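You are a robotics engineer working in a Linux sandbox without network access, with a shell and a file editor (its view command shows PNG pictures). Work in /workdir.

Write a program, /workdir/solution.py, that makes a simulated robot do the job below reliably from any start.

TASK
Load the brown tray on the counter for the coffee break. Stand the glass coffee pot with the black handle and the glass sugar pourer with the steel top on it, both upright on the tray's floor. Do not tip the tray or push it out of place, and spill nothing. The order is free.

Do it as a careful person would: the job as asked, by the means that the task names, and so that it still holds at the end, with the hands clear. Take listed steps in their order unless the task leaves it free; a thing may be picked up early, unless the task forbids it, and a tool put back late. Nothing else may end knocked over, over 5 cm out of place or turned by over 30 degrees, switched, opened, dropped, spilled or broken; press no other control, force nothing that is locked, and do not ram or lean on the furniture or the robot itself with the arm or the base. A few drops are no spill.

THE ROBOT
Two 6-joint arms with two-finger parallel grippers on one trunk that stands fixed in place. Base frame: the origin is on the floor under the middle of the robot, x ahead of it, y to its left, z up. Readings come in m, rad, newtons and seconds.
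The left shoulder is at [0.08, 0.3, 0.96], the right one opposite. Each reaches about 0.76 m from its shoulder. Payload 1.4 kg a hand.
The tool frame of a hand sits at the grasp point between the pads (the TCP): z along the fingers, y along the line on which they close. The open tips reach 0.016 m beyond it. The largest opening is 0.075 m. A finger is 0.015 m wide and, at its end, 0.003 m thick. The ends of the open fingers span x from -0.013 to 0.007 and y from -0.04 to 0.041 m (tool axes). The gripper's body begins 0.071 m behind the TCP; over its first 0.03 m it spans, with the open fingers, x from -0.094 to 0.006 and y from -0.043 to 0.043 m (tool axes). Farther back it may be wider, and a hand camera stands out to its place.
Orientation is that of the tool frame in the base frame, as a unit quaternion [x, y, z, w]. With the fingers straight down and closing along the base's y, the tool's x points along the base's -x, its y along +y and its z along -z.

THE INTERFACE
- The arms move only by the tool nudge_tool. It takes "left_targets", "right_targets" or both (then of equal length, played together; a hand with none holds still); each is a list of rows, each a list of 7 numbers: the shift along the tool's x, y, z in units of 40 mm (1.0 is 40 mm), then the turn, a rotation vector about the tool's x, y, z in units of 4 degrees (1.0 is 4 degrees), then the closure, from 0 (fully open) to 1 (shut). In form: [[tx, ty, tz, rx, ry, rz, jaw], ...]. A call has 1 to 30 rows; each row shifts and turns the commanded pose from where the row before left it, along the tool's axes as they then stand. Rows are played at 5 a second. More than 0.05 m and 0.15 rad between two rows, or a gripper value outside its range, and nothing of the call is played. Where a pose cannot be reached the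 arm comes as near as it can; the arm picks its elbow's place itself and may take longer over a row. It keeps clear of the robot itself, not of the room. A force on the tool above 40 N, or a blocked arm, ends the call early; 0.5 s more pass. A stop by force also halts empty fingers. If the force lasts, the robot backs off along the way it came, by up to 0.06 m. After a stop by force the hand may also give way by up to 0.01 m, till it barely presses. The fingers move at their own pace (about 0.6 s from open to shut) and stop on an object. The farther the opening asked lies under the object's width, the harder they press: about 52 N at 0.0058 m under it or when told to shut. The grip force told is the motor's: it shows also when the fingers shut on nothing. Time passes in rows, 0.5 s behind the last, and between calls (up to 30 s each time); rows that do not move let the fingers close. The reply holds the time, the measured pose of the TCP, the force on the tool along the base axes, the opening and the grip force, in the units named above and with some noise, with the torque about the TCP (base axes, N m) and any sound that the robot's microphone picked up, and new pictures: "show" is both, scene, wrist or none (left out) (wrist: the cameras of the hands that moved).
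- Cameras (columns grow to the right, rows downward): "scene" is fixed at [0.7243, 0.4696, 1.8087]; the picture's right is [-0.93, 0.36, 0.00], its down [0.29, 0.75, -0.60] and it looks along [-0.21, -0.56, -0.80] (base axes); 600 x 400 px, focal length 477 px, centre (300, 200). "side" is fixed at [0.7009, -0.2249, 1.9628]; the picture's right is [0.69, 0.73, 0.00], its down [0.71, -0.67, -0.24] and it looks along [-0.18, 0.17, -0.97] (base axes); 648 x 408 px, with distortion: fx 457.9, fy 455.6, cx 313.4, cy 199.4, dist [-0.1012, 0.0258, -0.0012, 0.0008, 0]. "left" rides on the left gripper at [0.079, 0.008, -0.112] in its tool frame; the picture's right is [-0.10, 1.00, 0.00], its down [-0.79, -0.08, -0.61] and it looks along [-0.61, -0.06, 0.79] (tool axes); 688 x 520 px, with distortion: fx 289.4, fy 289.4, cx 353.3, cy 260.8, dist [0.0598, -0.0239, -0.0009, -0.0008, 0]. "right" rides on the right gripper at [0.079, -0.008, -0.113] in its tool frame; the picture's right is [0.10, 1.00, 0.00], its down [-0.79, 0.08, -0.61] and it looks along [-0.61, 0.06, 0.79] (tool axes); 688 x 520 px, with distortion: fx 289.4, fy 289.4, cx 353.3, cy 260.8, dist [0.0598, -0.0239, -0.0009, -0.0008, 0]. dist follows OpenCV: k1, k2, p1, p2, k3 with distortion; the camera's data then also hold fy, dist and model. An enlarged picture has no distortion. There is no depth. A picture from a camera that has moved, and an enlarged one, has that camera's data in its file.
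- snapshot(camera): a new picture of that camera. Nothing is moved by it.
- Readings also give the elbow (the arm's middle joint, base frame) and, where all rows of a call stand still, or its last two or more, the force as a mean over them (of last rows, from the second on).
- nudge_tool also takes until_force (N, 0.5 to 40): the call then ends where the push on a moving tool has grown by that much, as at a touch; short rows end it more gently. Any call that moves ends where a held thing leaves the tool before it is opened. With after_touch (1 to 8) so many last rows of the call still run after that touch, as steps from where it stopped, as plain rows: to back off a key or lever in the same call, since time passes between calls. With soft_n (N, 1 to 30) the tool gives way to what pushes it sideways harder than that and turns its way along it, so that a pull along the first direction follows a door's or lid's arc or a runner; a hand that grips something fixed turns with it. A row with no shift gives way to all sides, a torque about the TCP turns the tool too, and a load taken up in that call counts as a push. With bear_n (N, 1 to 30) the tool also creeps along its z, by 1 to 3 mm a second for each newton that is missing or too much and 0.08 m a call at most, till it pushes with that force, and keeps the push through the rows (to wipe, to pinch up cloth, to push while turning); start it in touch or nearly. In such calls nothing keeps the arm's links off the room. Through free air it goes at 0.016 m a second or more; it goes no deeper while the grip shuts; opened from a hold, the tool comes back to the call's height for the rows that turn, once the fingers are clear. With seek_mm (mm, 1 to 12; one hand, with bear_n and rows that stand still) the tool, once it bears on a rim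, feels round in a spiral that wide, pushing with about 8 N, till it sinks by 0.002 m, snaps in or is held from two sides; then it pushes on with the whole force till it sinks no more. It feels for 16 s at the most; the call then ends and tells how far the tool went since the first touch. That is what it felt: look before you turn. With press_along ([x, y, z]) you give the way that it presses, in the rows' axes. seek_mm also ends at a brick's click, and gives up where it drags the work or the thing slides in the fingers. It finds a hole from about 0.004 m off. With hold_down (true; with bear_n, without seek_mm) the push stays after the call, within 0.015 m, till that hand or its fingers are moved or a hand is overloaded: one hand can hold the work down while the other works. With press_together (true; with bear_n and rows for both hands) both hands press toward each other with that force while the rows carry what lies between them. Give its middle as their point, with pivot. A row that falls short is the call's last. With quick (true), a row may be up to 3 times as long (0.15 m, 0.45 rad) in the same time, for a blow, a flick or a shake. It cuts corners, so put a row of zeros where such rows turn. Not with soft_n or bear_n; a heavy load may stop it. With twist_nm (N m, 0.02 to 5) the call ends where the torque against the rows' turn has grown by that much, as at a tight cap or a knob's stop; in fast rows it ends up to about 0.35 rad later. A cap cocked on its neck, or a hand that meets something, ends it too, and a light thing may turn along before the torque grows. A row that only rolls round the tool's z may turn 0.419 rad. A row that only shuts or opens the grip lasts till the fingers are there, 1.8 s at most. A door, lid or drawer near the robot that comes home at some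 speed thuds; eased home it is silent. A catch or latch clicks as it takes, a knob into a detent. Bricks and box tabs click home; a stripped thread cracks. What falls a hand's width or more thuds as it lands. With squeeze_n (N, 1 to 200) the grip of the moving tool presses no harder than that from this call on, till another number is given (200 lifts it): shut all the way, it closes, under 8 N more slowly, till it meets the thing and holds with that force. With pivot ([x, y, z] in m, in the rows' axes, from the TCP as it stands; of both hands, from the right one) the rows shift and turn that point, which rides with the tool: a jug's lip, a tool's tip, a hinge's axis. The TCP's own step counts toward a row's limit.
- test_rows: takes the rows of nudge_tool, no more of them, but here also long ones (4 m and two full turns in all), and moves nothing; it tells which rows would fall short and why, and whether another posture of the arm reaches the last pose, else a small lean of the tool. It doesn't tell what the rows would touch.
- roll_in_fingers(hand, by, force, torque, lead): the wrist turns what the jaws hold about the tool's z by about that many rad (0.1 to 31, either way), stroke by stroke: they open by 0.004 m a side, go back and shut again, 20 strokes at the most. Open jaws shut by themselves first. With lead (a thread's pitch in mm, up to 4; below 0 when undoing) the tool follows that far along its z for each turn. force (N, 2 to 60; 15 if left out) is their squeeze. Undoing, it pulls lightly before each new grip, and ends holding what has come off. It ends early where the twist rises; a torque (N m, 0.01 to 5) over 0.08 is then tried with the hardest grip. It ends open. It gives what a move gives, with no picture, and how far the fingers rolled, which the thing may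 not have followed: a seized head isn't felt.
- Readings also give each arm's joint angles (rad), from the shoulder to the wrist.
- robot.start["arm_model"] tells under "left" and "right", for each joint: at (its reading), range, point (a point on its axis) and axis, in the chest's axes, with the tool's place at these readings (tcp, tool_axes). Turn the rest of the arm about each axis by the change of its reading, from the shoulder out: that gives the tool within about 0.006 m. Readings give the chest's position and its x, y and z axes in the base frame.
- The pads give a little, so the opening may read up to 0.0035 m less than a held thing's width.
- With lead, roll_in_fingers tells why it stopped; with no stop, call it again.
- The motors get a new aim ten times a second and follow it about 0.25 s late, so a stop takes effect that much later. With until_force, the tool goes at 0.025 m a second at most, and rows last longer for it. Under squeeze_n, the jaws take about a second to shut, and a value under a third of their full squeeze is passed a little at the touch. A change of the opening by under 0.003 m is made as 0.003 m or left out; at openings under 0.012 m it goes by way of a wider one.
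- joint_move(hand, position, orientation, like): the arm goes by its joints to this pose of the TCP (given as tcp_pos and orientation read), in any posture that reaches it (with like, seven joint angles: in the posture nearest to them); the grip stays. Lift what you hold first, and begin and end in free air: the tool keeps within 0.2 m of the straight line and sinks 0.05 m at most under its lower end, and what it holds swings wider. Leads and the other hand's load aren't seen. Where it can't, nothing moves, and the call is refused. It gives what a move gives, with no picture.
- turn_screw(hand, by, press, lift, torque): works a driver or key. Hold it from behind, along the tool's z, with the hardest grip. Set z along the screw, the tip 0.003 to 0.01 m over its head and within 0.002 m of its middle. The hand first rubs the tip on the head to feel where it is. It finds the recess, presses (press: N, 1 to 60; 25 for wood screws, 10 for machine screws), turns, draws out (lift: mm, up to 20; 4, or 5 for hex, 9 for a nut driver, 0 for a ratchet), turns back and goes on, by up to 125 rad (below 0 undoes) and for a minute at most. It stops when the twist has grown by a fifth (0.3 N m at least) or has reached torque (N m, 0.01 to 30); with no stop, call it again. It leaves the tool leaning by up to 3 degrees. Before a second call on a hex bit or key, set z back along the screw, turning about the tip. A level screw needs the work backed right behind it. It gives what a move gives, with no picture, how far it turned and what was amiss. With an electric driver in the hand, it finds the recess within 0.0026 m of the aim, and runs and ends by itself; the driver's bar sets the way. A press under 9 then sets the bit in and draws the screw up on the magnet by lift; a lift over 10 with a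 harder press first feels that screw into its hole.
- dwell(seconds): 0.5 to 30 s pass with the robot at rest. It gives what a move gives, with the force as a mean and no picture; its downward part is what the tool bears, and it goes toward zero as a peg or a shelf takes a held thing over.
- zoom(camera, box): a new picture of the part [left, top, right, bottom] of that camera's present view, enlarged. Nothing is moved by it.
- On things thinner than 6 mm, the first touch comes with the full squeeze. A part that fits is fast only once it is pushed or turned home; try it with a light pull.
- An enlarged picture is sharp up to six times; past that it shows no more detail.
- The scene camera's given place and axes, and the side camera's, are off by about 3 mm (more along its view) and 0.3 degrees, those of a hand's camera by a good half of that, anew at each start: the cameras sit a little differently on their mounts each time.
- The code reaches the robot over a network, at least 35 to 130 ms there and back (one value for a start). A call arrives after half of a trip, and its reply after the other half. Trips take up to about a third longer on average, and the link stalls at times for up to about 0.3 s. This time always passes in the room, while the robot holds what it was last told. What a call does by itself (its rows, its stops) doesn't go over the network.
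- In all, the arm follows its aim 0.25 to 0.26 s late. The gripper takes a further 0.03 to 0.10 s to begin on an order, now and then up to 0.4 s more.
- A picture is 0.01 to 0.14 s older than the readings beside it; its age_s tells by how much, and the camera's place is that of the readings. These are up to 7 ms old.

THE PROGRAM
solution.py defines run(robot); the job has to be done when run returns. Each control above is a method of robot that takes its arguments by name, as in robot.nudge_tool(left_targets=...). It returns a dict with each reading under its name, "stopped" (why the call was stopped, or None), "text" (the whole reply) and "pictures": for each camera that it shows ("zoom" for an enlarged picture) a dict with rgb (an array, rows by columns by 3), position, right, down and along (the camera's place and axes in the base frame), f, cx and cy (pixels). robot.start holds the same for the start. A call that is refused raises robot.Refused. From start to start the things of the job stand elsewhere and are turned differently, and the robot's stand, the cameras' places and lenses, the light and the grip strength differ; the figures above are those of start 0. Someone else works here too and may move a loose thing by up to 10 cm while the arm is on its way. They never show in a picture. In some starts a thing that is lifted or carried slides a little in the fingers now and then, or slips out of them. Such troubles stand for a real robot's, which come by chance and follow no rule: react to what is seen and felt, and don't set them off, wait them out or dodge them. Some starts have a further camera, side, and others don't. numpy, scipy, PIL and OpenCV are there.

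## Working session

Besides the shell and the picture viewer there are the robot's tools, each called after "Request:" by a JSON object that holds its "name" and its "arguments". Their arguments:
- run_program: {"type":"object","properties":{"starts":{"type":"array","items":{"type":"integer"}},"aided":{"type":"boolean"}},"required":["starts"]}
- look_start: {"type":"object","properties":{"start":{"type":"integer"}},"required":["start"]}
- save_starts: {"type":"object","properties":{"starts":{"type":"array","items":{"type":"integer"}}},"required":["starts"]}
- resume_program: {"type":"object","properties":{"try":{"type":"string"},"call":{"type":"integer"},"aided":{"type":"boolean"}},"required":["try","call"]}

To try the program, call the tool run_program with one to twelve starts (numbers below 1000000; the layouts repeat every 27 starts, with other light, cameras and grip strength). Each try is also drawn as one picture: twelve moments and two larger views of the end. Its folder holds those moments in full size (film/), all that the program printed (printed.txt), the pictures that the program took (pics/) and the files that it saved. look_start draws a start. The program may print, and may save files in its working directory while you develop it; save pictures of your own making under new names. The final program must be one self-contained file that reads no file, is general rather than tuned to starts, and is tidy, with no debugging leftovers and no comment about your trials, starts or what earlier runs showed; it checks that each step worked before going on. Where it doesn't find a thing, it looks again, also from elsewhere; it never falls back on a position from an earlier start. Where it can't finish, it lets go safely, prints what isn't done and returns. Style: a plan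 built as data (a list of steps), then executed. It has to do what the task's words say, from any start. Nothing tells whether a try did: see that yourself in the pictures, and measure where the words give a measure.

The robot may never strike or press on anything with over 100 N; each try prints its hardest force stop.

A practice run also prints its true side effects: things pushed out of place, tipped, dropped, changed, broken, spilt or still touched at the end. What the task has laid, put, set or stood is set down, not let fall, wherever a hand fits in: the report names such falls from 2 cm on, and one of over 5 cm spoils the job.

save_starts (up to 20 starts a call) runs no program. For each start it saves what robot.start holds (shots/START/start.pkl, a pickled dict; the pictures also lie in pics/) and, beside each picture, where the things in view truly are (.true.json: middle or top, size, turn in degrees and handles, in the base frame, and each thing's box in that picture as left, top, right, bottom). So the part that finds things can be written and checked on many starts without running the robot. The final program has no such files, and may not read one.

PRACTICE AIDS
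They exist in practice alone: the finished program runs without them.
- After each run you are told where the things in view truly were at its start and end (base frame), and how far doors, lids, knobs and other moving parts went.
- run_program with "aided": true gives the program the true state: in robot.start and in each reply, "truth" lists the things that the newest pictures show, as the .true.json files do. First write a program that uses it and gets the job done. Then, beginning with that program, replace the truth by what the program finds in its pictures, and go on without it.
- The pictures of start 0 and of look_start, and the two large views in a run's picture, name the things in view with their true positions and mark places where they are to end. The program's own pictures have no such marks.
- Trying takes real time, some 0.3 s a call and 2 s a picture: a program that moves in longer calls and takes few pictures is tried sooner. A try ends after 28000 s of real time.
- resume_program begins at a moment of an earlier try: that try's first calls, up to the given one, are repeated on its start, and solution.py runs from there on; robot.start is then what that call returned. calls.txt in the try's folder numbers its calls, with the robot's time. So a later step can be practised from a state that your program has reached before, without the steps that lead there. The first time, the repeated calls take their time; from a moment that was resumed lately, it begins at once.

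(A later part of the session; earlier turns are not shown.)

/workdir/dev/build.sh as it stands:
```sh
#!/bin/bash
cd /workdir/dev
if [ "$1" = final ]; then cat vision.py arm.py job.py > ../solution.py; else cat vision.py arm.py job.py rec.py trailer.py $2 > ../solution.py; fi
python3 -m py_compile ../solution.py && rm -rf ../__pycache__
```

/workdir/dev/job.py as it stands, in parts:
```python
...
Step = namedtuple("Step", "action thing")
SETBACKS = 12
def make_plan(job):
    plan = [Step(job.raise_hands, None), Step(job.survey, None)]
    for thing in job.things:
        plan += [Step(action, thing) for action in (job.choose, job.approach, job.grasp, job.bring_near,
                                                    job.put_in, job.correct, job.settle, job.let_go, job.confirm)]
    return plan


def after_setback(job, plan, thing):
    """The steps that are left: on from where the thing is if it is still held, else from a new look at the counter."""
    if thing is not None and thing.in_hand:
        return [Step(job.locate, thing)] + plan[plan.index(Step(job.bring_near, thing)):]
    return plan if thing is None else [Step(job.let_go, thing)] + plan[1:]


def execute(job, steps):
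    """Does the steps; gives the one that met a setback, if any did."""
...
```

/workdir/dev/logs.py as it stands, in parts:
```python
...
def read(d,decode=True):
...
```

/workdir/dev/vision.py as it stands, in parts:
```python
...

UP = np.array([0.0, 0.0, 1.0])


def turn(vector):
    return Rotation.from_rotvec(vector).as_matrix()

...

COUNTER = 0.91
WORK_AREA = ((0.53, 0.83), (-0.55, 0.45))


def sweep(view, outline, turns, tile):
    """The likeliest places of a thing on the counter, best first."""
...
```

```bash
cd /workdir/dev; cat job.py
```

```text
# ---------------------------------------------------------------- things

@dataclass(eq=False)
class Thing:
    name: str
    outline: object          # its edges, as seen from a place
    height: float
    size: float              # radius of a ball that holds it
    turns: object            # the turns that make it look different
    sweep: tuple             # outline, turns and tile for a search of the whole counter
    sure: float              # a fit this good needs no second search
    discs: tuple = ()        # its footprint: (x, y, radius), the body first
    grips: tuple = ()        # (distance from its axis, height, tilt of the fingers), the best first
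    width: float = 0.0       # between the fingers
    weight: float = 0.0
    pose: Pose = None
    arm: Arm = None
    grip: tuple = None
    start: object = None     # the place that it is taken from
    spot: object = None      # the place where it is to stand
    held: Pose = None        # its pose in the tool's frame
    loaded: bool = False

    @property
    def round(self):
        return len(self.turns) == 1

    @property
    def radius(self):
        return self.discs[0][2]

    @property
    def in_hand(self):
        return self.held is not None and abs(self.arm.opening - self.width) < 0.009

    @property
    def well_held(self):
        """Whether it sits in the fingers as it should for carrying."""
        return self.grip in self.grips and extent(self.tool_at(self.held).offset(standing(0, 0, 0)), 0.1) < 0.014

    def turned(self, pose):
        return [pose] + [pose @ standing(0, 0, 0, yaw) for yaw in self.turns if yaw]

    def tool_at(self, pose):
        distance, height, tilt = self.grip
        return pose @ Pose([distance, 0, height], tool_axes(np.pi, tilt))


def make_things():
    tray_turns = np.radians(np.arange(-90, 90, 3))
    tray = Thing("tray", tray_outline, TRAY_HEIGHT, 0.15, tray_turns, (tray_outline, tray_turns[::2], 0.15), 0.5)
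    pot = Thing("coffee pot", pot_outline, 0.143, 0.12, np.radians(np.arange(-180, 180, 5)), (collar_outline, [0], 0.075),
                0.45, ((0, 0, 0.0585), (0.08, 0, TUBE), (HANDLE[-1, 0], 0, TUBE)), ((0.065, 0.107, 72), (0.065, 0.11, 79)), 0.016, 3.35)
    pourer = Thing("sugar pourer", pourer_outline, 0.135, 0.07, [0], (pourer_outline, [0], 0.075),
                   0.42, ((0, 0, 0.034),), ((0, 0.072, 62), (0, 0.084, 67), (0, 0.098, 72), (0, 0.113, 78)), 0.058, 4.3)
    return tray, pot, pourer


# ---------------------------------------------------------------- choosing places
# A place is a row of x, y and yaw. Each gap that it leaves costs the more, the narrower it is.

CARRY_HEIGHT, LOW_HEIGHT = TRAY_HEIGHT + 0.017, 0.018
HAND_DISCS = [(back, side * across, radius) for side in (1, -1) for back, across, radius in
              ((-0.008, 0.036, 0.008), (0.012, 0.04, 0.011), (0.035, 0.046, 0.014), (0.06, 0.053, 0.018))]
HAND_DISCS += [(0.1, 0, 0.05), (0.15, 0, 0.05)]
WALL_GAPS = np.array([0.01, 0.013, 0.016, 0.019, 0.023, 0.028, 0.035])


def place_of(pose):
    return np.array([*pose.at[:2], pose.yaw])


def way_between(start, places):
    way = places - start
    way[..., 2] = wrapped(way[..., 2])
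    return way


def wrapped(angle):
    return (angle + np.pi) % (2 * np.pi) - np.pi


def tightness(gap):
    return np.exp(np.minimum(-gap / 0.005, 30))


def disc_at(places, along, across=0.0):
    places = np.atleast_2d(places)
    return places[:, :2] + (along * radial(places[:, 2]) + across * radial(places[:, 2] + np.pi / 2))[:, :2]


def wall_gaps(tray, points, radius):
    """From discs to the inner faces of the tray's two nearer walls."""
    return TRAY_HALF - TRAY_WALL - radius - np.abs((points - tray.at[:2]) @ tray.axes[:2, :2])


def tray_gap(thing, tray, places):
    """From the outside of the tray to a thing at each of `places`."""
    return np.min([np.linalg.norm(np.minimum(wall_gaps(tray, disc_at(places, along), -TRAY_WALL), 0), axis=1) - radius
                   for along, _, radius in thing.discs], axis=0)


def leaves_room(thing, other, tray):
    """Whether `other` fits into the tray's corner that is farthest from the thing."""
    corner = TRAY_HALF - TRAY_WALL - other.radius - 0.006
    return np.linalg.norm(np.abs(tray.inverse().place(thing.pose.at)[:2]) + corner) > thing.radius + other.radius + 0.006


def crowding(thing, grip, places, other, other_places):
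    """The cost of a held thing and its hand at each of `places`, beside `other` at each of `other_places`."""
    discs = [*thing.discs, *((grip[0] + back, across, radius) for back, across, radius in HAND_DISCS)]
    gap = np.inf
    for mine, theirs in itertools.product(discs, other.discs):
        gap = np.minimum(gap, cdist(disc_at(places, *mine[:2]), disc_at(other_places, *theirs[:2])) - mine[2] - theirs[2])
    return tightness(gap - 0.003)


def strain(thing, grip, places):
    """The cost of stretching the arm and bending its wrist to hold a thing high over each of `places`."""
    distance, height, tilt = grip
    at = np.c_[disc_at(places, distance), np.full(len(places), COUNTER + height + CARRY_HEIGHT + 0.047)]
    spare = thing.arm.spare_reach(at, tool_axes(places[:, 2] + np.pi, tilt + 8))
    bend = wrapped(places[:, 2] - np.arctan2(*(thing.arm.points[0] - at).T[1::-1]))
    return tightness(spare - 0.008) + 0.1 * bend ** 2 + 0.1 * thing.grips.index(grip)


def yaws_for(thing, xy):
    """Turns of a thing at `xy` that point its grip roughly at its arm."""
    return np.arctan2(*(thing.arm.points[0, :2] - xy)[::-1]) + np.radians(np.arange(-35, 36, 7))


def spots(thing, grip, tray, start):
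    """The likelier places in the tray for a thing that comes from `start`, and their costs."""
    rows = (np.r_[half - WALL_GAPS, WALL_GAPS - half] for half in TRAY_HALF - TRAY_WALL - thing.radius)
    grid = tray.at[:2] + np.array(list(itertools.product(*rows))) @ tray.axes[:2, :2].T
    places = np.array([[*xy, yaw] for xy, yaw in itertools.product(grid, yaws_for(thing, tray.at[:2]))])
    cost = tightness(wall_gaps(tray, places[:, :2], thing.radius)).sum(1) + strain(thing, grip, places)
    if not thing.round:
        along, _, radius = thing.discs[-1]
        inside = wall_gaps(tray, disc_at(places, along), radius).min(1)
        cost += tightness(np.maximum(inside, -inside - TRAY_WALL - 2 * radius)) + 0.25 * (inside < 0)
    cost += 0.3 * np.linalg.norm(places[:, :2] - start[:2], axis=1)
    keep = cost < cost.min() + 1.0
    return places[keep], cost[keep]


def best_spot(thing, grip, start, tray, other):
    """The cost and place in the tray that suit a thing coming from `start`, with room left for `other`."""
    places, cost = spots(thing, grip, tray, start)
    cost += np.max([crowding(thing, grip, start + share * way_between(start, places), other, place_of(other.pose))[:, 0]
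                    for share in np.linspace(0.125, 1, 8)], axis=0)
    if not other.loaded:
        theirs, their_cost = spots(other, other.grips[-1], tray, place_of(other.pose))
        cost += (their_cost[:, None] + crowding(other, other.grips[-1], theirs, thing, places)).min(0)
    return cost.min(), places[cost.argmin()]


# ---------------------------------------------------------------- the job

FAIR = 0.33
ON_GROUND = 0.012
LEANING = np.radians(7)
LONGEST_HOP = 0.25
TIPPED = np.radians(28)                              # the pot, resting on its handle
RIGHTING_GRIP = (0.078, 0.118, 44)
SMALL_TURNS = np.radians(np.arange(-36, 37, 3))      # partly hidden, the tray would also fit a quarter turn off
FAR_SPANS = ([-5, -2.5, 0, 2.5, 5], [-4, 0, 4], [-4, 0, 4], [-0.018, -0.009, 0, 0.009, 0.018])
NEAR_SPANS = ([0], [-5, -2.5, 0, 2.5, 5], [0], [-0.005, 0, 0.005])
SLIPS = list(itertools.product(np.arange(0, 0.075, 0.008), np.radians(np.arange(-15, 16, 3))))


class Job:
    def __init__(self, robot):
        self.robot = robot
        self.arms = [Arm(robot, side) for side in ("left", "right")]
        self.cameras = {name: View(picture) for name, picture in robot.start["pictures"].items() if name in ("scene", "side")}
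        self.drifts = {name: np.zeros(3) for name in self.cameras}
        self.tray, *self.things = make_things()

    def other(self, thing):
        return next(other for other in self.things if other is not thing)

    def upright(self, thing, x, y, yaw):
        """A thing stood up at this place, on whatever lies under it."""
        inside = thing is not self.tray and wall_gaps(self.tray.pose, np.array([x, y]), 0).min() > 0
        return standing(x, y, COUNTER + TRAY_FLOOR * inside, yaw)

    def propped(self, thing, pose):
        """The ways in which a thing near `pose` could lean, on its handle or on the tray's rim, each in all its turns."""
        if thing is self.tray:
            return
        if not thing.round:
            tipped = [standing(0, 0, 0).swung([roll, TIPPED, 0], 0.13 * UP).moved(0.01 * UP) for roll in (0, -0.1, 0.1)]
            yield [turned @ each for turned in thing.turned(pose) for each in tipped]
        gaps = wall_gaps(self.tray.pose, pose.at[:2], 0)
        if abs(gaps.min()) < thing.radius + 0.02:
            lean = np.arcsin(min(0.45, TRAY_HEIGHT / (thing.radius + abs(gaps.min()))))
            level = standing(*pose.at[:2], COUNTER + thing.radius * np.sin(lean), pose.yaw)
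            for way in (1, -1):
                yield thing.turned(level.moved(0, way * lean * self.tray.pose.axes[:, 1 - gaps.argmin()]))

    # ------------------------------------------------------------ seeing

    def fixed_view(self, name, picture, blur):
        view = View(picture, blur)
        view.camera = view.camera.moved(self.drifts[name])
        for arm in self.arms:
            arm.hide_in(view)
        return view

    def sight(self, thing, guesses):
        """Fits a thing near one of the guesses in enlarged pictures of the fixed cameras, and merges the fits."""
        reach, leeway = (0.018, [0.006, 0.006, 0.001]) if thing.in_hand else (0.025, [1, 1, 1e-4])
        fits, guess = {}, guesses[0]
        middle = np.mean([pose.place(UP * thing.height / 2) for pose in guesses], axis=0)
        for name, view in self.cameras.items():
            centre = view.project(middle)
            half = view.focal[0] * (thing.size + reach) / np.linalg.norm(middle - view.camera.at)
            if view.shows(centre):
                box = np.clip([centre - half, centre + half], 0, view.size).astype(int).ravel().tolist()
                close = self.fixed_view(name, self.robot.zoom(camera=name, box=box)["pictures"]["zoom"], 1.5)
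                fits[name] = match_standing(close, thing.outline, guesses, reach)
        best = best_of([Fit(guess, 0.0), *fits.values()])
        if best.quality < FAIR:
            return best
        fits = {name: fit for name, fit in fits.items()
                if fit.quality > max(FAIR, 0.6 * best.quality) and extent(fit.pose.offset(best.pose), 0.12) < 0.025}
        pose = merged(list(fits.values()), [self.cameras[name].camera.at for name in fits], guess, leeway)
        if thing is self.tray and thing.pose is None:
            self.drifts.update({name: pose.at - fit.pose.at for name, fit in fits.items()})
        return Fit(pose, best.quality)

    def guesses(self, thing):
        if thing.pose is not None:
            yield thing.pose
        for name in self.cameras:
            view = self.fixed_view(name, self.robot.snapshot(camera=name)["pictures"][name], 1.0)
            yield from sweep(view, *thing.sweep)[:3]

    def search(self, thing):
        """The best fit of a thing: where it last was, or else anywhere on the counter; upright, or else propped."""
        best = Fit(thing.pose, 0.0)
        for guess in self.guesses(thing):
            upright = self.upright(thing, *place_of(guess))
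            fit = self.sight(thing, thing.turned(upright))
            if fit.quality < thing.sure or fit.pose.lean > LEANING / 2:
                leaning = [self.sight(thing, poses) for poses in self.propped(thing, upright)]
                fit = best_of([fit, *(each for each in leaning if each.quality > fit.quality + 0.05)])
            best = best_of([best, fit])
            if best.quality > thing.sure:
                break
        return best

    def has_moved(self, thing):
        seen = self.search(thing)
        return seen.quality > thing.sure and np.linalg.norm(seen.pose.at - thing.pose.at) > 0.02

    def follow(self, thing):
        """Brings a thing's place up to date if it can be seen; gives how far it has moved, or None."""
        fit, before = self.search(thing), thing.pose
        if fit.quality < FAIR:
            return None
        thing.pose = fit.pose if fit.pose.lean > LEANING else self.upright(thing, *place_of(fit.pose))
        step = thing.pose.offset(before or thing.pose)
        return np.linalg.norm(step[:3]) + thing.size * abs(step[5])

    def find(self, thing):
        """Finds a thing in the fixed cameras or else, with the hands held elsewhere, in theirs too."""
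        if self.follow(thing) is not None:
            return
        fits = []
        for arm in self.arms:
            arm.move(Pose([0.4, 0.55 * arm.points[0, 1], COUNTER + 0.22], tool_axes(0.0, 25)), 0.03)
            view = arm.view()
            fits += [match_standing(view, thing.outline, thing.turned(self.upright(thing, *place_of(guess))), 0.03)
                     for guess in sweep(view, *thing.sweep)[:3]]
            best = best_of(fits)
            thing.pose = self.upright(thing, *place_of(best.pose))
            found = self.follow(thing) is not None or best.quality > thing.sure
            self.park(arm)
            if found:
                return
        raise Setback(f"the {thing.name} is not to be seen")

    def hand_view(self, thing, guess):
        view = thing.arm.view()
        hide_walls(view, self.tray.pose, guess.at)
        return view

    def home_in(self, thing, spans, reach):
        """Sees with the hand's camera where the tool truly is beside the thing, or else how the thing leans."""
        arm, view = thing.arm, self.hand_view(thing, thing.pose)
        rolls, pitches, yaws, ranges = spans
        guesses = around(view, thing.pose, (rolls, pitches, [0] if thing.round else yaws, ranges))
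        fit = match_close(view, thing.outline, guesses, reach)
        tool = thing.pose @ fit.pose.inverse() @ arm.pose
        if fit.quality < 0.4 or np.linalg.norm(tool.at - arm.pose.at) > reach:
            raise Setback(f"the hand does not see the {thing.name} where it was")
        if thing.pose.lean > LEANING:
            thing.pose = fit.pose
        else:
            arm.pose = tool

    def check_hold(self, thing):
        """Makes sure that the thing is in the fingers, and sees how it sits there; gives its pose."""
        if not thing.in_hand:
            raise Setback(f"the {thing.name} is not in the fingers")
        tool = thing.arm.pose
        guess = tool @ thing.held
        view = self.hand_view(thing, guess)
        fit = best_of(refine(view, thing.outline, guess, guess, [0.003] * 3 + [0.02] * 3, reaches)
                      for reaches in ((6, 5, 4, 3, 2, 2), (16, 12, 9, 6, 4, 3, 2, 2)))
        if fit.quality < 0.5:
            slips = [guess.moved(-drop * guess.axes[:, 2]).swung(pitch * tool.axes[:, 1], tool.at) for drop, pitch in SLIPS]
            slipped = match_close(view, thing.outline, slips, 0.006)
            fit = slipped if slipped.quality > fit.quality + 0.1 else fit
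        if fit.quality > FAIR:
            thing.held = tool.inverse() @ fit.pose
        return tool @ thing.held

    def clearance(self, thing, pose):
        """How high a thing's lowest edge is over the counter or the tray's floor."""
        return pose.at[2] - thing.radius * np.sin(pose.lean) - self.upright(thing, *place_of(pose)).at[2]

    def locate(self, thing):
        """Sees where the held thing has come to rest; that also tells where the tool truly is."""
        arm, clearance = thing.arm, self.clearance(thing, self.check_hold(thing))
        if clearance < ON_GROUND:
            arm.pose = arm.pose.moved(-clearance * UP)
        now = arm.pose @ thing.held
        seen = self.sight(thing, [now])
        if seen.quality > FAIR:
            arm.pose = arm.pose.moved(seen.pose.at - now.at)
        thing.pose = arm.pose @ thing.held

    # ------------------------------------------------------------ moving

    def park(self, arm):
        arm.move(Pose([0.35, arm.points[0, 1], COUNTER + 0.13], tool_axes(0.0, 65)), 0.03)

    def hop(self, thing, place, height):
        """Lifts the held thing to `height`, carries it level to `place`, stands it there and sees how it stands."""
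        poses = [standing(x, y, COUNTER + height, yaw) for x, y, yaw in (place_of(thing.pose), place)]
        goals = [pose @ thing.held.inverse() for pose in (*poses, self.upright(thing, *place))]
        thing.arm.ferry(goals, thing.weight, thing.held.place(UP * thing.height / 2))
        self.locate(thing)

    def review(self, thing):
        """Picks a new place for the held thing if the tray or the other thing has been moved."""
        if max(self.follow(each) or 0.0 for each in (self.tray, self.other(thing))) > 0.006:
            thing.spot = best_spot(thing, thing.grip, place_of(thing.pose), self.tray.pose, self.other(thing))[1]

    def stage(self, thing):
        """How far the thing can go toward its place in one low hop without nearing the tray."""
        start = place_of(thing.pose)
        way = way_between(start, thing.spot)
        places = start + np.linspace(0, min(1, LONGEST_HOP / np.linalg.norm(way * [1, 1, 0.2])), 50)[:, None] * way
        clear = np.cumprod(tray_gap(thing, self.tray.pose, places) > 0.025).sum()
        return places[max(clear - 1, 0)]

    # ------------------------------------------------------------ steps

    def raise_hands(self, _):
        for arm in self.arms:
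            if arm.pose.at[2] < COUNTER + 0.06:
                arm.move(Pose([min(arm.pose.at[0], 0.36), arm.pose.at[1], COUNTER + 0.09], arm.pose.axes), 0.03)
            self.park(arm)

    def survey(self, thing):
        for each in (self.tray, *self.things):
            self.find(each)
        self.tray.turns = SMALL_TURNS
        self.tray.sweep = (tray_outline, self.tray.pose.yaw + SMALL_TURNS[::2], self.tray.size)
        for each, arm in zip(sorted(self.things, key=lambda each: -each.pose.at[1]), self.arms):
            each.arm = each.arm or arm
        inside = [each for each in self.things if each.pose.lean < LEANING
                  and wall_gaps(self.tray.pose, each.pose.at[:2], each.radius).min() > -0.006]
        for each in self.things:
            other = self.other(each)
            each.loaded = each in inside and (other in inside or leaves_room(each, other, self.tray.pose))

    def choose(self, thing):
        """Picks the grip, the side to come from and the place in the tray."""
        other, options = self.other(thing), []
        yaws = yaws_for(thing, thing.pose.at[:2]) if thing.round else [thing.pose.yaw]
        starts = np.array([[*thing.pose.at[:2], yaw] for yaw in yaws])
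        for grip in thing.grips:
            costs = strain(thing, grip, starts) + crowding(thing, grip, starts, other, place_of(other.pose))[:, 0]
            start = starts[costs.argmin()]
            cost, spot = best_spot(thing, grip, start, self.tray.pose, other)
            options.append((costs.min() + cost, grip, start, spot))
        _, thing.grip, thing.start, thing.spot = min(options, key=lambda option: option[0])
        thing.pose = thing.pose @ standing(0, 0, 0, thing.start[2] - thing.pose.yaw)
        if not thing.round and -thing.pose.axes[2, 0] > 0.7 * TIPPED:
            thing.grip = RIGHTING_GRIP

    def approach(self, thing):
        """Comes up to the thing in stages, seeing at each that it still stands there."""
        arm = thing.arm
        for back, rise, spans, reach in ((0.11, 0.015, FAR_SPANS, 0.06), (0.06, 0.0, NEAR_SPANS, 0.02)):
            arm.reach(thing.tool_at(thing.pose).moved(back * radial(thing.pose.yaw) + rise * UP), 0.025, 0.006)
            if thing.pose.lean < LEANING and self.has_moved(thing):
                raise Setback(f"the {thing.name} has moved")
            self.home_in(thing, spans, reach)
        for back in (0.032, 0.014, 0.0, 0.0):
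            arm.reach(thing.tool_at(thing.pose).moved(back * radial(thing.pose.yaw)), 0.012, 0.0025)
            self.home_in(thing, NEAR_SPANS, 0.02)
            if np.linalg.norm(thing.tool_at(thing.pose).at - arm.pose.at) < 0.003:
                return

    def grasp(self, thing):
        thing.held = thing.arm.pose.inverse() @ thing.pose
        thing.arm.grip(1.0)
        thing.pose = self.check_hold(thing)

    def bring_near(self, thing):
        """Takes a thing that stands far from the tray up to it, low over the counter."""
        for _ in range(4):
            if not thing.well_held and self.clearance(thing, thing.pose) < ON_GROUND:
                self.settle(thing)
                self.let_go(thing)
                raise Setback(f"the {thing.name} needs a new grip")
            self.review(thing)
            stage = self.stage(thing)
            if np.linalg.norm(stage[:2] - thing.pose.at[:2]) < 0.06:
                return
            self.hop(thing, stage, LOW_HEIGHT)

    def put_in(self, thing):
        """Lifts the thing over the rim onto the tray's floor; each new try keeps farther from the walls."""
        for _ in range(3):
            self.hop(thing, thing.spot, CARRY_HEIGHT)
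            if self.clearance(thing, thing.pose) < ON_GROUND:
                return
            thing.spot[:2] += 0.004 * unit(self.tray.pose.at[:2] - thing.spot[:2])
            self.review(thing)
        raise Setback(f"the {thing.name} does not come down on the tray's floor")

    def correct(self, thing):
        for _ in range(2):
            if np.linalg.norm(thing.spot[:2] - thing.pose.at[:2]) > 0.007 and thing.well_held:
                self.hop(thing, thing.spot, LOW_HEIGHT)

    def settle(self, thing):
        """Rights a thing that has come down on an edge of its foot."""
        for _ in range(2):
            if thing.pose.lean > np.radians(3.5) and self.clearance(thing, thing.pose) < ON_GROUND:
                thing.arm.move(self.upright(thing, *place_of(thing.pose)) @ thing.held.inverse(), 0.006)
                self.locate(thing)
        if self.clearance(thing, thing.pose) > ON_GROUND or thing.pose.lean > LEANING:
            raise Setback(f"the {thing.name} does not stand flat")

    def let_go(self, thing):
        arm = thing.arm
        if thing.held is not None:
            thing.pose, thing.held = arm.pose @ thing.held, None
        arm.grip(0.0)
        if arm.pose.at[0] > 0.4:
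            arm.move(arm.pose.moved(-0.11 * unit(arm.pose.axes[:, 2] * [1, 1, 0]) + 0.01 * UP), 0.015)
        self.park(arm)

    def confirm(self, thing):
        self.survey(thing)
        if not thing.loaded:
            raise Setback(f"the {thing.name} does not stand in the tray")

    def put_back(self, thing):
        """Stands what is still in the fingers where it was taken from."""
        self.hop(thing, thing.start, CARRY_HEIGHT)


# ---------------------------------------------------------------- the plan

Step = namedtuple("Step", "action thing")
SETBACKS = 12


def make_plan(job):
    plan = [Step(job.raise_hands, None), Step(job.survey, None)]
    for thing in job.things:
        plan += [Step(action, thing) for action in (job.choose, job.approach, job.grasp, job.bring_near,
                                                    job.put_in, job.correct, job.settle, job.let_go, job.confirm)]
    return plan


def after_setback(job, plan, thing):
    """The steps that are left: on from where the thing is if it is still held, else from a new look at the counter."""
    if thing is not None and thing.in_hand:
        return [Step(job.locate, thing)] + plan[plan.index(Step(job.bring_near, thing)):]
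    return plan if thing is None else [Step(job.let_go, thing)] + plan[1:]


def execute(job, steps):
    """Does the steps; gives the one that met a setback, if any did."""
    for step in steps:
        try:
            if step.thing is None or not step.thing.loaded:
                step.action(step.thing)
        except (Setback, job.robot.Refused) as setback:
            print(f"{step.action.__name__}: {setback}")
            return step
    return None


def run(robot):
    job = Job(robot)
    steps = plan = make_plan(job)
    for _ in range(SETBACKS):
        failed = execute(job, steps)
        if failed is None and all(thing.loaded for thing in job.things):
            print("Both things stand on the tray.")
            return
        steps = after_setback(job, plan, failed and failed.thing)
    if failed and failed.thing:
        if failed.thing.in_hand:
            execute(job, [Step(job.put_back, failed.thing)])
        execute(job, [Step(job.let_go, failed.thing)])
    print("Not on the tray:", ", ".join(thing.name for thing in job.things if not thing.loaded))
```

```bash
cd /workdir/dev; cat t5.py; cat mock.py; cat sum.py; cat rec.py; cat trailer.py
```

```text
import sys,glob,time,pickle,json
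exec(''.join(open('/workdir/dev/'+f).read() for f in ('vision.py','arm.py','job.py')))
sys.path.insert(0,'/workdir/dev'); from mont import mont
def true_pose(o):
    y=np.radians(o['yaw']); c=np.array(o['centre'])
    if o['name']=='glass carafe': c=c-.03*radial(np.array(y))
    return standing(c[0],c[1],o['foot_top_z'][0],y)
class R: pass
ims=[]
for s in range(27):
    r=R(); r.start=pickle.load(open(f'/workdir/shots/{s}/start.pkl','rb')); T={}
    for f in glob.glob(f'/workdir/shots/{s}/pics/*.true.json'):
        j=json.load(open(f)); j=j if isinstance(j,list) else j.get('things',j.get('truth'))
        for o in j: T[o['name']]=o
    job=Job(r); pot,pourer=job.things; pot.arm,pourer.arm=job.arms
    for t,n in ((job.tray,'fruit tray'),(pot,'glass carafe'),(pourer,'sugar pourer')): t.pose=true_pose(T[n])
    im=np.full((200,330,3),255,np.uint8); P=lambda p:(int(165-(p[1]-job.tray.pose.at[1])*500),int(80-(p[0]-job.tray.pose.at[0])*500))
    cv2.polylines(im,[np.array([P(job.tray.pose.place([a*.106,b*.096,0])) for a,b in ((1,1),(1,-1),(-1,-1),(-1,1))])],True,(0,60,120),1,16)
    t0=time.time(); txt=''
    for t,c in ((pot,(0,0,0)),(pourer,(200,0,0))):
        job.choose(t); t.spot=job.upright(t,*t.spot)
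        for p in (t.pose,t.spot):
            for a,_,rad in t.discs: cv2.circle(im,P(p.place([a,0,0])),int(rad*500),c,1,16)
        for a,b,rad in HAND_DISCS: cv2.circle(im,P(t.spot.place([a+t.grip[0],b,0])),int(rad*500),(200,200,200),1,16)
        tool=t.tool_at(t.spot.moved(UP*.047)); a=t.arm.aim_at(t.arm.solve(tool,t.arm.angles),np.array([0,-1,-1,-1,0,0]),t.weight,(tool.inverse()@t.spot.moved(UP*.047)).place(UP*.07))
        txt+=' | %s wall %.0f head %.0f spare %.0f'%(t.grip[1:],1e3*wall_gaps(job.tray.pose,t.spot.at[:2],t.radius).min(),np.degrees(wrapped(t.spot.yaw+np.pi)),1e3*t.arm.spare_reach(a.at,a.axes))
        t.pose=t.spot; t.loaded=True
    print(s,txt,'gap %.0f'%(1e3*(np.linalg.norm(pot.pose.at-pourer.pose.at)-.0925)),'%.1fs'%(time.time()-t0))
    cv2.putText(im,str(s),(5,15),0,.5,(0,0,255)); ims.append(im)
mont(ims,6,'/workdir/view/plan.png')
"""Offline smoke test: ideal arm with sag, vision stubbed from a true state."""
import sys,glob,pickle,json,os,random
os.chdir('/tmp')
src=open('/workdir/solution.py').read()
G={}; exec(compile(src,'solution.py','exec'),G); globals().update({k:v for k,v in G.items() if not k.startswith('__')})
class Mock:
    class Refused(Exception): pass
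    def __init__(s,n,trouble):
        s.start=pickle.load(open(f'/workdir/shots/{n}/start.pkl','rb')); s.trouble=trouble; T={}
        for f in glob.glob(f'/workdir/shots/{n}/pics/*.true.json'):
            j=json.load(open(f)); j=j if isinstance(j,list) else j.get('things',j.get('truth'))
            for o in j: T[o['name']]=o
        def tp(o):
            y=np.radians(o['yaw']); c=np.array(o['centre'])
            if o['name']=='glass carafe': c=c-.03*radial(np.array(y))
            return standing(c[0],c[1],.91,y)
        s.P={G['tray_outline']:tp(T['fruit tray']),G['pot_outline']:tp(T['glass carafe']),G['pourer_outline']:tp(T['sugar pourer'])}
        G['DROOP']=0.; s.A={k:Arm(s,k) for k in('left','right')}; s.aim={k:a.read for k,a in s.A.items()}; s.at=dict(s.aim); s.w={k:.075 for k in s.A}; s.held={}; s.n=0; s.t=0
    def reply(s,stopped=None):
        r={'stopped':stopped,'text':'','pictures':{},'time':s.t}; s.n+=1
        for k,a in s.A.items():
            a.angles=a.solve(s.at[k],a.angles); q=np.zeros(7); q[a.used]=a.angles
            r.update({k+'_tcp_pos':s.at[k].at,k+'_orientation':Rotation.from_matrix(s.at[k].axes).as_quat(),k+'_joint angles':q,k+'_width':s.w[k],k+'_elbow':s.start[k+'_elbow']})
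        return r
    def settle(s,k):
        a=s.A[k]; q=a.solve(s.aim[k],a.angles)
        if k in s.held:
            o,h=s.held[k]; sag=lambda q:a.levers(q,h.place(UP*.07))/STIFFNESS
            for W in np.linspace(3.3 if o is G['pot_outline'] else 4.25,0,30):
                t=a.forward(q-W*sag(q-W*sag(q)))[0]; s.P[o]=t@h
                if s.P[o].at[2]>=.91+.004*(wall_gaps(s.P[G['tray_outline']],s.P[o].at[:2],0).min()>0): break
            s.at[k]=t
        else: s.at[k]=a.forward(q)[0]
    def joint_move(s,hand,position,orientation,like):
        s.aim[hand]=Pose(position,Rotation.from_quat(orientation).as_matrix()); s.settle(hand); return s.reply()
    def nudge_tool(s,**kw):
        (key,rows),=kw.items(); k=key.split('_')[0]; assert 1<=len(rows)<=30; json.dumps(rows); s.t+=.5+.2*len(rows)
        for r in rows:
            assert np.linalg.norm(r[:3])*.04<=.05 and np.radians(np.linalg.norm(r[3:6])*4)<=.15,r
            s.aim[k]=s.aim[k]@Pose(np.array(r[:3])*.04,turn(np.radians(r[3:6])*4))
        s.settle(k); stop=None
        if rows[-1][6]==0: s.w[k]=.075; s.held.pop(k,None)
        elif s.w[k]==.075:
            s.w[k]=0
            for o,w in((G['pot_outline'],.016),(G['pourer_outline'],.061)):
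                if np.linalg.norm((s.P[o].at-s.at[k].at)[:2])<.08: s.held[k]=(o,s.at[k].inverse()@s.P[o]); s.w[k]=w
        elif k in s.held and random.random()<s.trouble:
            stop='trouble'; s.aim[k]=s.at[k]
            if random.random()<.5:
                o,_=s.held.pop(k); s.w[k]=0; s.P[o]=standing(*s.P[o].at[:2],.91,s.P[o].yaw)
            s.settle(k)
        return s.reply(stop)
    def snapshot(s,camera):
        p=dict(s.start['pictures'][camera]); p['rgb']=p['rgb'][:40,:40]; return {'pictures':{camera:p}}
    def zoom(s,camera,box): json.dumps(box); return {'pictures':{'zoom':s.snapshot(camera)['pictures'][camera]}}
for n,trouble in eval(sys.argv[1]):
    M=Mock(n,trouble); random.seed(n)
    def seen(o): return M.P[G['pot_outline'] if o is G['collar_outline'] else o]
    G['match_standing']=lambda v,o,g,*a:Fit(seen(o),.7 if np.linalg.norm(seen(o).at-g[0].at)<.04 else .1)
    G['refine']=lambda v,o,g,*a:Fit(Pose(seen(o).at,g.axes) if o is G['pourer_outline'] else seen(o),.7)
    G['match_close']=lambda v,o,g,*a:G['refine'](v,o,g[len(g)//2])
    G['sweep']=lambda v,o,*a:[seen(o)]
    G['run'](M); print(n,M.n,'calls',round(M.t),'s',[(1e3*wall_gaps(M.P[G['tray_outline']],M.P[G[o]].at[:2],r)).round() for o,r in(('pot_outline',.0585),('pourer_outline',.034))])
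"""One line per try: smallest true gaps, setbacks."""
import sys,glob,re,os
for d in sorted(glob.glob('../runs/%s_*'%sys.argv[1]),key=os.path.getmtime):
    t=open(d+'/diag.txt').read(); G=re.findall(r'SETTLE (\w+).*?\n(?:   .*\n)*?   GAPS planned \[(.*?)\] true \[(.*?)\] other (\S+)',t)
    F=re.findall(r'ferry miss \[(.*?)\]',t); z=[float(f.split()[2]) for f in F]
    print(d[12:],'|'.join('%s %s o%s'%(g[0][:3],'/'.join('%.0f'%float(x) for x in g[2].split()),g[3]) for g in G),'hops z',z,'tilts',re.findall(r'located.*lean (\S+)',t),[s[:40] for s in re.findall(r'SETBACK (.*)',t)])
import pickle as _pk, cv2 as _cv
class Rec:
    def __init__(s,robot):
        s._r=robot; s.start=robot.start; s.Refused=robot.Refused; s._f=open('log.pkl','wb'); s.tag=''; s.n=0; s.last_truth=robot.start.get('truth'); s._put('start',{},robot.start)
    def _put(s,name,kw,r):
        r=dict(r)
        r['pictures']={c:{k:(_cv.imencode('.png',v)[1] if k=='rgb' else v) for k,v in p.items()} for c,p in r.get('pictures',{}).items()}
        _pk.dump((s.tag,name,kw,r),s._f); s._f.flush()
    def __getattr__(s,name):
        def call(**kw):
            r=getattr(s._r,name)(**kw); s.n+=1; s._put(name,kw,r)
            if r.get('truth'): s.last_truth=r['truth']
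            return r
        return call


# ======== development wrapper ========
np.set_printoptions(precision=1,suppress=True,linewidth=220)
_U=np.array([1e3,1e3,1e3,57.3,57.3,57.3])
_N={'tray':'fruit tray','coffee pot':'glass carafe','sugar pourer':'sugar pourer'}
_log=open('diag.txt','w'); _T={}
def _say(*a): print(*a,file=_log,flush=True)
def _true(job,thing):
    for o in job.robot.last_truth or []: _T[o['name']]=o
    o=_T.get(_N[thing.name])
    if not o: return None,None
    y=np.radians(o['yaw']); c=np.array(o['centre'])
    if o['name']=='glass carafe': c=c-.03*radial(np.array(y))
    return standing(c[0],c[1],c[2]-thing.height/2,y),o
def _err(job,thing,pose):
    t,o=_true(job,thing)
    if t is None or pose is None: return '' if pose is None else 'at %s yaw %.0f lean %.1f'%(pose.at*1e3,np.degrees(pose.yaw),np.degrees(pose.lean))
    return 'err %s yaw %.1f lean %.1f/%d foot %.3f'%((pose.at-t.at)*1e3,0 if thing.round else np.degrees(wrapped(2*(pose.yaw-t.yaw))/2),np.degrees(pose.lean),o['tilt'],o['foot_top_z'][0])
def _wrap(cls,name,after):
    f=getattr(cls,name)
    def g(self,*a,**k):
        r=f(self,*a,**k); after(self,r,*a); return r
    g.__name__=name; setattr(cls,name,g)
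_ms=match_standing; _q=[]
def match_standing(*a):
    r=_ms(*a); _q.append(round(float(r.quality),2)); return r
def _sight(j,r,t,*a):
    _say('   sight',t.name,_q,_err(j,t,r.pose)); _q.clear()
_wrap(Job,'sight',_sight)
_mc=match_close; _rf=refine; _hq=[]
def match_close(*a):
    r=_mc(*a); _hq.append(round(float(r.quality),2)); return r
def refine(*a):
    r=_rf(*a)
    if a[4][0]==0.003: _hq.append('L%.2f'%r.quality)
    return r
def _home(j,r,t,*a):
    _say('   home',_hq,'skew',t.arm.pose.offset(t.arm.read)*_U); _hq.clear()
_wrap(Job,'home_in',_home)
_H={}
def _hold(j,r,t):
    d=(t.arm.pose@t.held).offset(t.arm.pose@_H.get(t.name,t.held))*_U; _H[t.name]=t.held
    _say('   hold',*_hq,'d',d[:5],'w %.4f'%t.arm.opening,_err(j,t,r)); _hq.clear()
_wrap(Job,'check_hold',_hold)
_wrap(Arm,'move',lambda s,r,g,*a:_say('   move miss',g.offset(s.pose)*_U,'#%d'%s.robot.n))
_wrap(Arm,'ferry',lambda s,r,g,*a:_say('   ferry miss',g[-1].offset(s.pose)*_U,'dr %.0f'%(1e3*(np.linalg.norm((g[-1].at-s.points[0])[:2])-np.linalg.norm((g[0].at-s.points[0])[:2]))),'len %.0f'%(1e3*np.linalg.norm(g[1].at-g[0].at)),'#%d'%s.robot.n))
_wrap(Job,'locate',lambda j,r,t:_say('   located',_err(j,t,t.pose),'to spot',(t.spot[:2]-t.pose.at[:2])*1e3))
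def _step(name):
    f=getattr(Job,name)
    def g(self,t):
        _say(name.upper(),t.name if t else '','#%d'%self.robot.n); self.robot.tag=name+' '+(t.name if t else '')
        sp=t.spot if t else None
        if name=='grasp': _H.pop(t.name,None)
        try: r=f(self,t)
        except Setback as s:
            _say('  SETBACK',s,_hq,_err(self,t,t.pose) if t else ''); raise
        if name=='choose': _say('   grip',t.grip,'spot',t.spot[:2]*1e3,'%.0f'%np.degrees(t.spot[2]))
        if name in('put_in','settle') and _true(self,t)[0] is not None:
            tr=_true(self,self.tray)[0]; a=_true(self,t)[0]; b=_true(self,self.other(t))[0]
            _say('   GAPS planned',1e3*wall_gaps(self.tray.pose,t.spot[:2],t.radius),'true',1e3*wall_gaps(tr,a.at[:2],t.radius),'other %.0f'%(1e3*np.linalg.norm((a.at-b.at)[:2])-92.5),'tray',_err(self,self.tray,self.tray.pose)[:22])
        return r
    g.__name__=name; setattr(Job,name,g)
for _n in 'survey choose approach grasp bring_near put_in correct settle let_go confirm put_back'.split(): _step(_n)
_run=run
def run(robot):
    _run(Rec(robot))
```

```bash
cd /workdir/dev; ./build.sh dev; time python3 t5.py 2>&1 | tail -60
```

```text
0  | (0.107, 72) wall 13 head -12 spare 12 | (0.072, 62) wall 16 head 31 spare 47 gap 19 0.7s
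1  | (0.107, 72) wall 16 head -38 spare 65 | (0.072, 62) wall 13 head 25 spare 107 gap 20 1.6s
2  | (0.107, 72) wall 16 head -13 spare 61 | (0.072, 62) wall 16 head 23 spare 120 gap 18 1.5s
3  | (0.107, 72) wall 16 head -30 spare 76 | (0.072, 62) wall 16 head 25 spare 83 gap 16 1.2s
4  | (0.11, 79) wall 10 head -27 spare 7 | (0.072, 62) wall 13 head 8 spare 119 gap 12 0.4s
5  | (0.107, 72) wall 16 head -28 spare 53 | (0.072, 62) wall 16 head 20 spare 126 gap 18 1.4s
6  | (0.107, 72) wall 13 head -28 spare 63 | (0.072, 62) wall 16 head 25 spare 61 gap 18 0.9s
7  | (0.107, 72) wall 16 head -25 spare 101 | (0.072, 62) wall 16 head 31 spare 74 gap 18 1.0s
8  | (0.107, 72) wall 16 head -15 spare 69 | (0.072, 62) wall 16 head 26 spare 83 gap 16 1.1s
9  | (0.107, 72) wall 16 head -20 spare 79 | (0.072, 62) wall 16 head 28 spare 78 gap 18 1.1s
10  | (0.107, 72) wall 16 head -14 spare 50 | (0.072, 62) wall 16 head 21 spare 126 gap 18 1.5s
11  | (0.107, 72) wall 16 head -21 spare 79 | (0.072, 62) wall 16 head 27 spare 86 gap 18 1.3s
12  | (0.107, 72) wall 16 head -13 spare 86 | (0.072, 62) wall 16 head 28 spare 84 gap 18 1.1s
13  | (0.107, 72) wall 16 head -11 spare 60 | (0.072, 62) wall 16 head 24 spare 100 gap 18 1.2s
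14  | (0.107, 72) wall 13 head -20 spare 122 | (0.072, 62) wall 16 head 31 spare 89 gap 18 1.2s
15  | (0.107, 72) wall 13 head -24 spare 39 | (0.072, 62) wall 16 head 21 spare 66 gap 18 0.9s
16  | (0.107, 72) wall 16 head -22 spare 73 | (0.072, 62) wall 16 head 26 spare 85 gap 18 1.1s
17  | (0.107, 72) wall 13 head -21 spare 67 | (0.072, 62) wall 16 head 25 spare 61 gap 18 0.9s
18  | (0.107, 72) wall 13 head -26 spare 70 | (0.072, 62) wall 16 head 15 spare 104 gap 18 1.2s
19  | (0.107, 72) wall 16 head -7 spare 89 | (0.072, 62) wall 16 head 34 spare 61 gap 16 1.1s
20  | (0.107, 72) wall 16 head -30 spare 76 | (0.072, 62) wall 16 head 25 spare 83 gap 16 1.0s
21  | (0.107, 72) wall 16 head -13 spare 58 | (0.072, 62) wall 16 head 22 spare 115 gap 18 1.2s
22  | (0.107, 72) wall 16 head -9 spare 79 | (0.072, 62) wall 16 head 26 spare 96 gap 18 1.1s
23  | (0.107, 72) wall 16 head -24 spare 44 | (0.072, 62) wall 16 head 22 spare 89 gap 18 1.1s
24  | (0.107, 72) wall 16 head -32 spare 54 | (0.072, 62) wall 16 head 23 spare 101 gap 18 1.2s
25  | (0.107, 72) wall 13 head -11 spare 52 | (0.072, 62) wall 16 head 29 spare 77 gap 18 1.3s
26  | (0.107, 72) wall 16 head -17 spare 67 | (0.072, 62) wall 16 head 25 spare 95 gap 18 1.3s
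real	0m31.559s
user	0m30.831s
sys	0m0.793s
```

```bash
cd /workdir/dev; mkdir -p v6 && cp vision.py arm.py job.py v6/
python3 - <<'E'
import re
v=open('vision.py').read(); j=open('job.py').read()
v=v.replace('UP = np.array([0.0, 0.0, 1.0])\n','UP = np.array([0.0, 0.0, 1.0])\nCOUNTER = 0.91                                # height of its top\nWORK_AREA = ((0.53, 0.83), (-0.55, 0.45))     # the part of it that is searched\nLEANING = np.radians(7)                       # a thing that leans more does not stand flat\n')
v=v.replace('COUNTER = 0.91\nWORK_AREA = ((0.53, 0.83), (-0.55, 0.45))\n\n\n','')
j=j.replace('LEANING = np.radians(7)\n','')
j=j.replace('''FAIR = 0.33
ON_GROUND = 0.012
''','''FAIR = 0.33                                          # the least quality of a fit that is believed
ON_GROUND = 0.012                                    # a thing that seems to be lower than this stands
''')
j=j.replace('SETBACKS = 12\n','SETBACKS = 12            # in all\nVAIN_SEARCHES = 3        # in a row\n')
j=j.replace('''    steps = plan = make_plan(job)
    for _ in range(SETBACKS):
        failed = execute(job, steps)
        if failed is None and all(thing.loaded for thing in job.things):
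            print("Both things stand on the tray.")
            return
        steps = after_setback(job, plan, failed and failed.thing)
''','''    steps = plan = make_plan(job)
    failures = []
    while len(failures) < SETBACKS and failures[-VAIN_SEARCHES:] != [Step(job.survey, None)] * VAIN_SEARCHES:
        failed = execute(job, steps)
        if failed is None and all(thing.loaded for thing in job.things):
            print("Both things stand on the tray.")
            return
        failures.append(failed)
        steps = after_setback(job, plan, failed and failed.thing)
''')
open('vision.py','w').write(v); open('job.py','w').write(j)
E
cat > exp_noside.py <<'E'

_run2=run
def run(robot):
    class NoSide:
        def __init__(s):
            s.start=dict(robot.start); s.start['pictures']={k:v for k,v in robot.start['pictures'].items() if k!='side'}
        def __getattr__(s,n): return getattr(robot,n)
    _run2(NoSide())
E
./build.sh dev && python3 mock.py "[(7,0.3),(4,0.3)]" && ./build.sh dev exp_noside.py; diff v6/vision.py vision.py; diff v6/job.py job.py
```

```text
put_in: trouble
put_in: trouble
Both things stand on the tray.
7 30 calls 78 s [array([16., 16.]), array([17., 16.])]
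bring_near: trouble
put_in: trouble
Both things stand on the tray.
4 38 calls 99 s [array([35., 10.]), array([13., 13.])]
13a14,16
> COUNTER = 0.91                                # height of its top
> WORK_AREA = ((0.53, 0.83), (-0.55, 0.45))     # the part of it that is searched
> LEANING = np.radians(7)                       # a thing that leans more does not stand flat
410,413d412
< 
< 
< COUNTER = 0.91
< WORK_AREA = ((0.53, 0.83), (-0.55, 0.45))
162,164c162,163
< FAIR = 0.33
< ON_GROUND = 0.012
< LEANING = np.radians(7)
---
> FAIR = 0.33                                          # the least quality of a fit that is believed
> ON_GROUND = 0.012                                    # a thing that seems to be lower than this stands
477c476,477
< SETBACKS = 12
---
> SETBACKS = 12            # in all
> VAIN_SEARCHES = 3        # in a row
510c510,511
<     for _ in range(SETBACKS):
---
>     failures = []
>     while len(failures) < SETBACKS and failures[-VAIN_SEARCHES:] != [Step(job.survey, None)] * VAIN_SEARCHES:
514a516
>         failures.append(failed)
```

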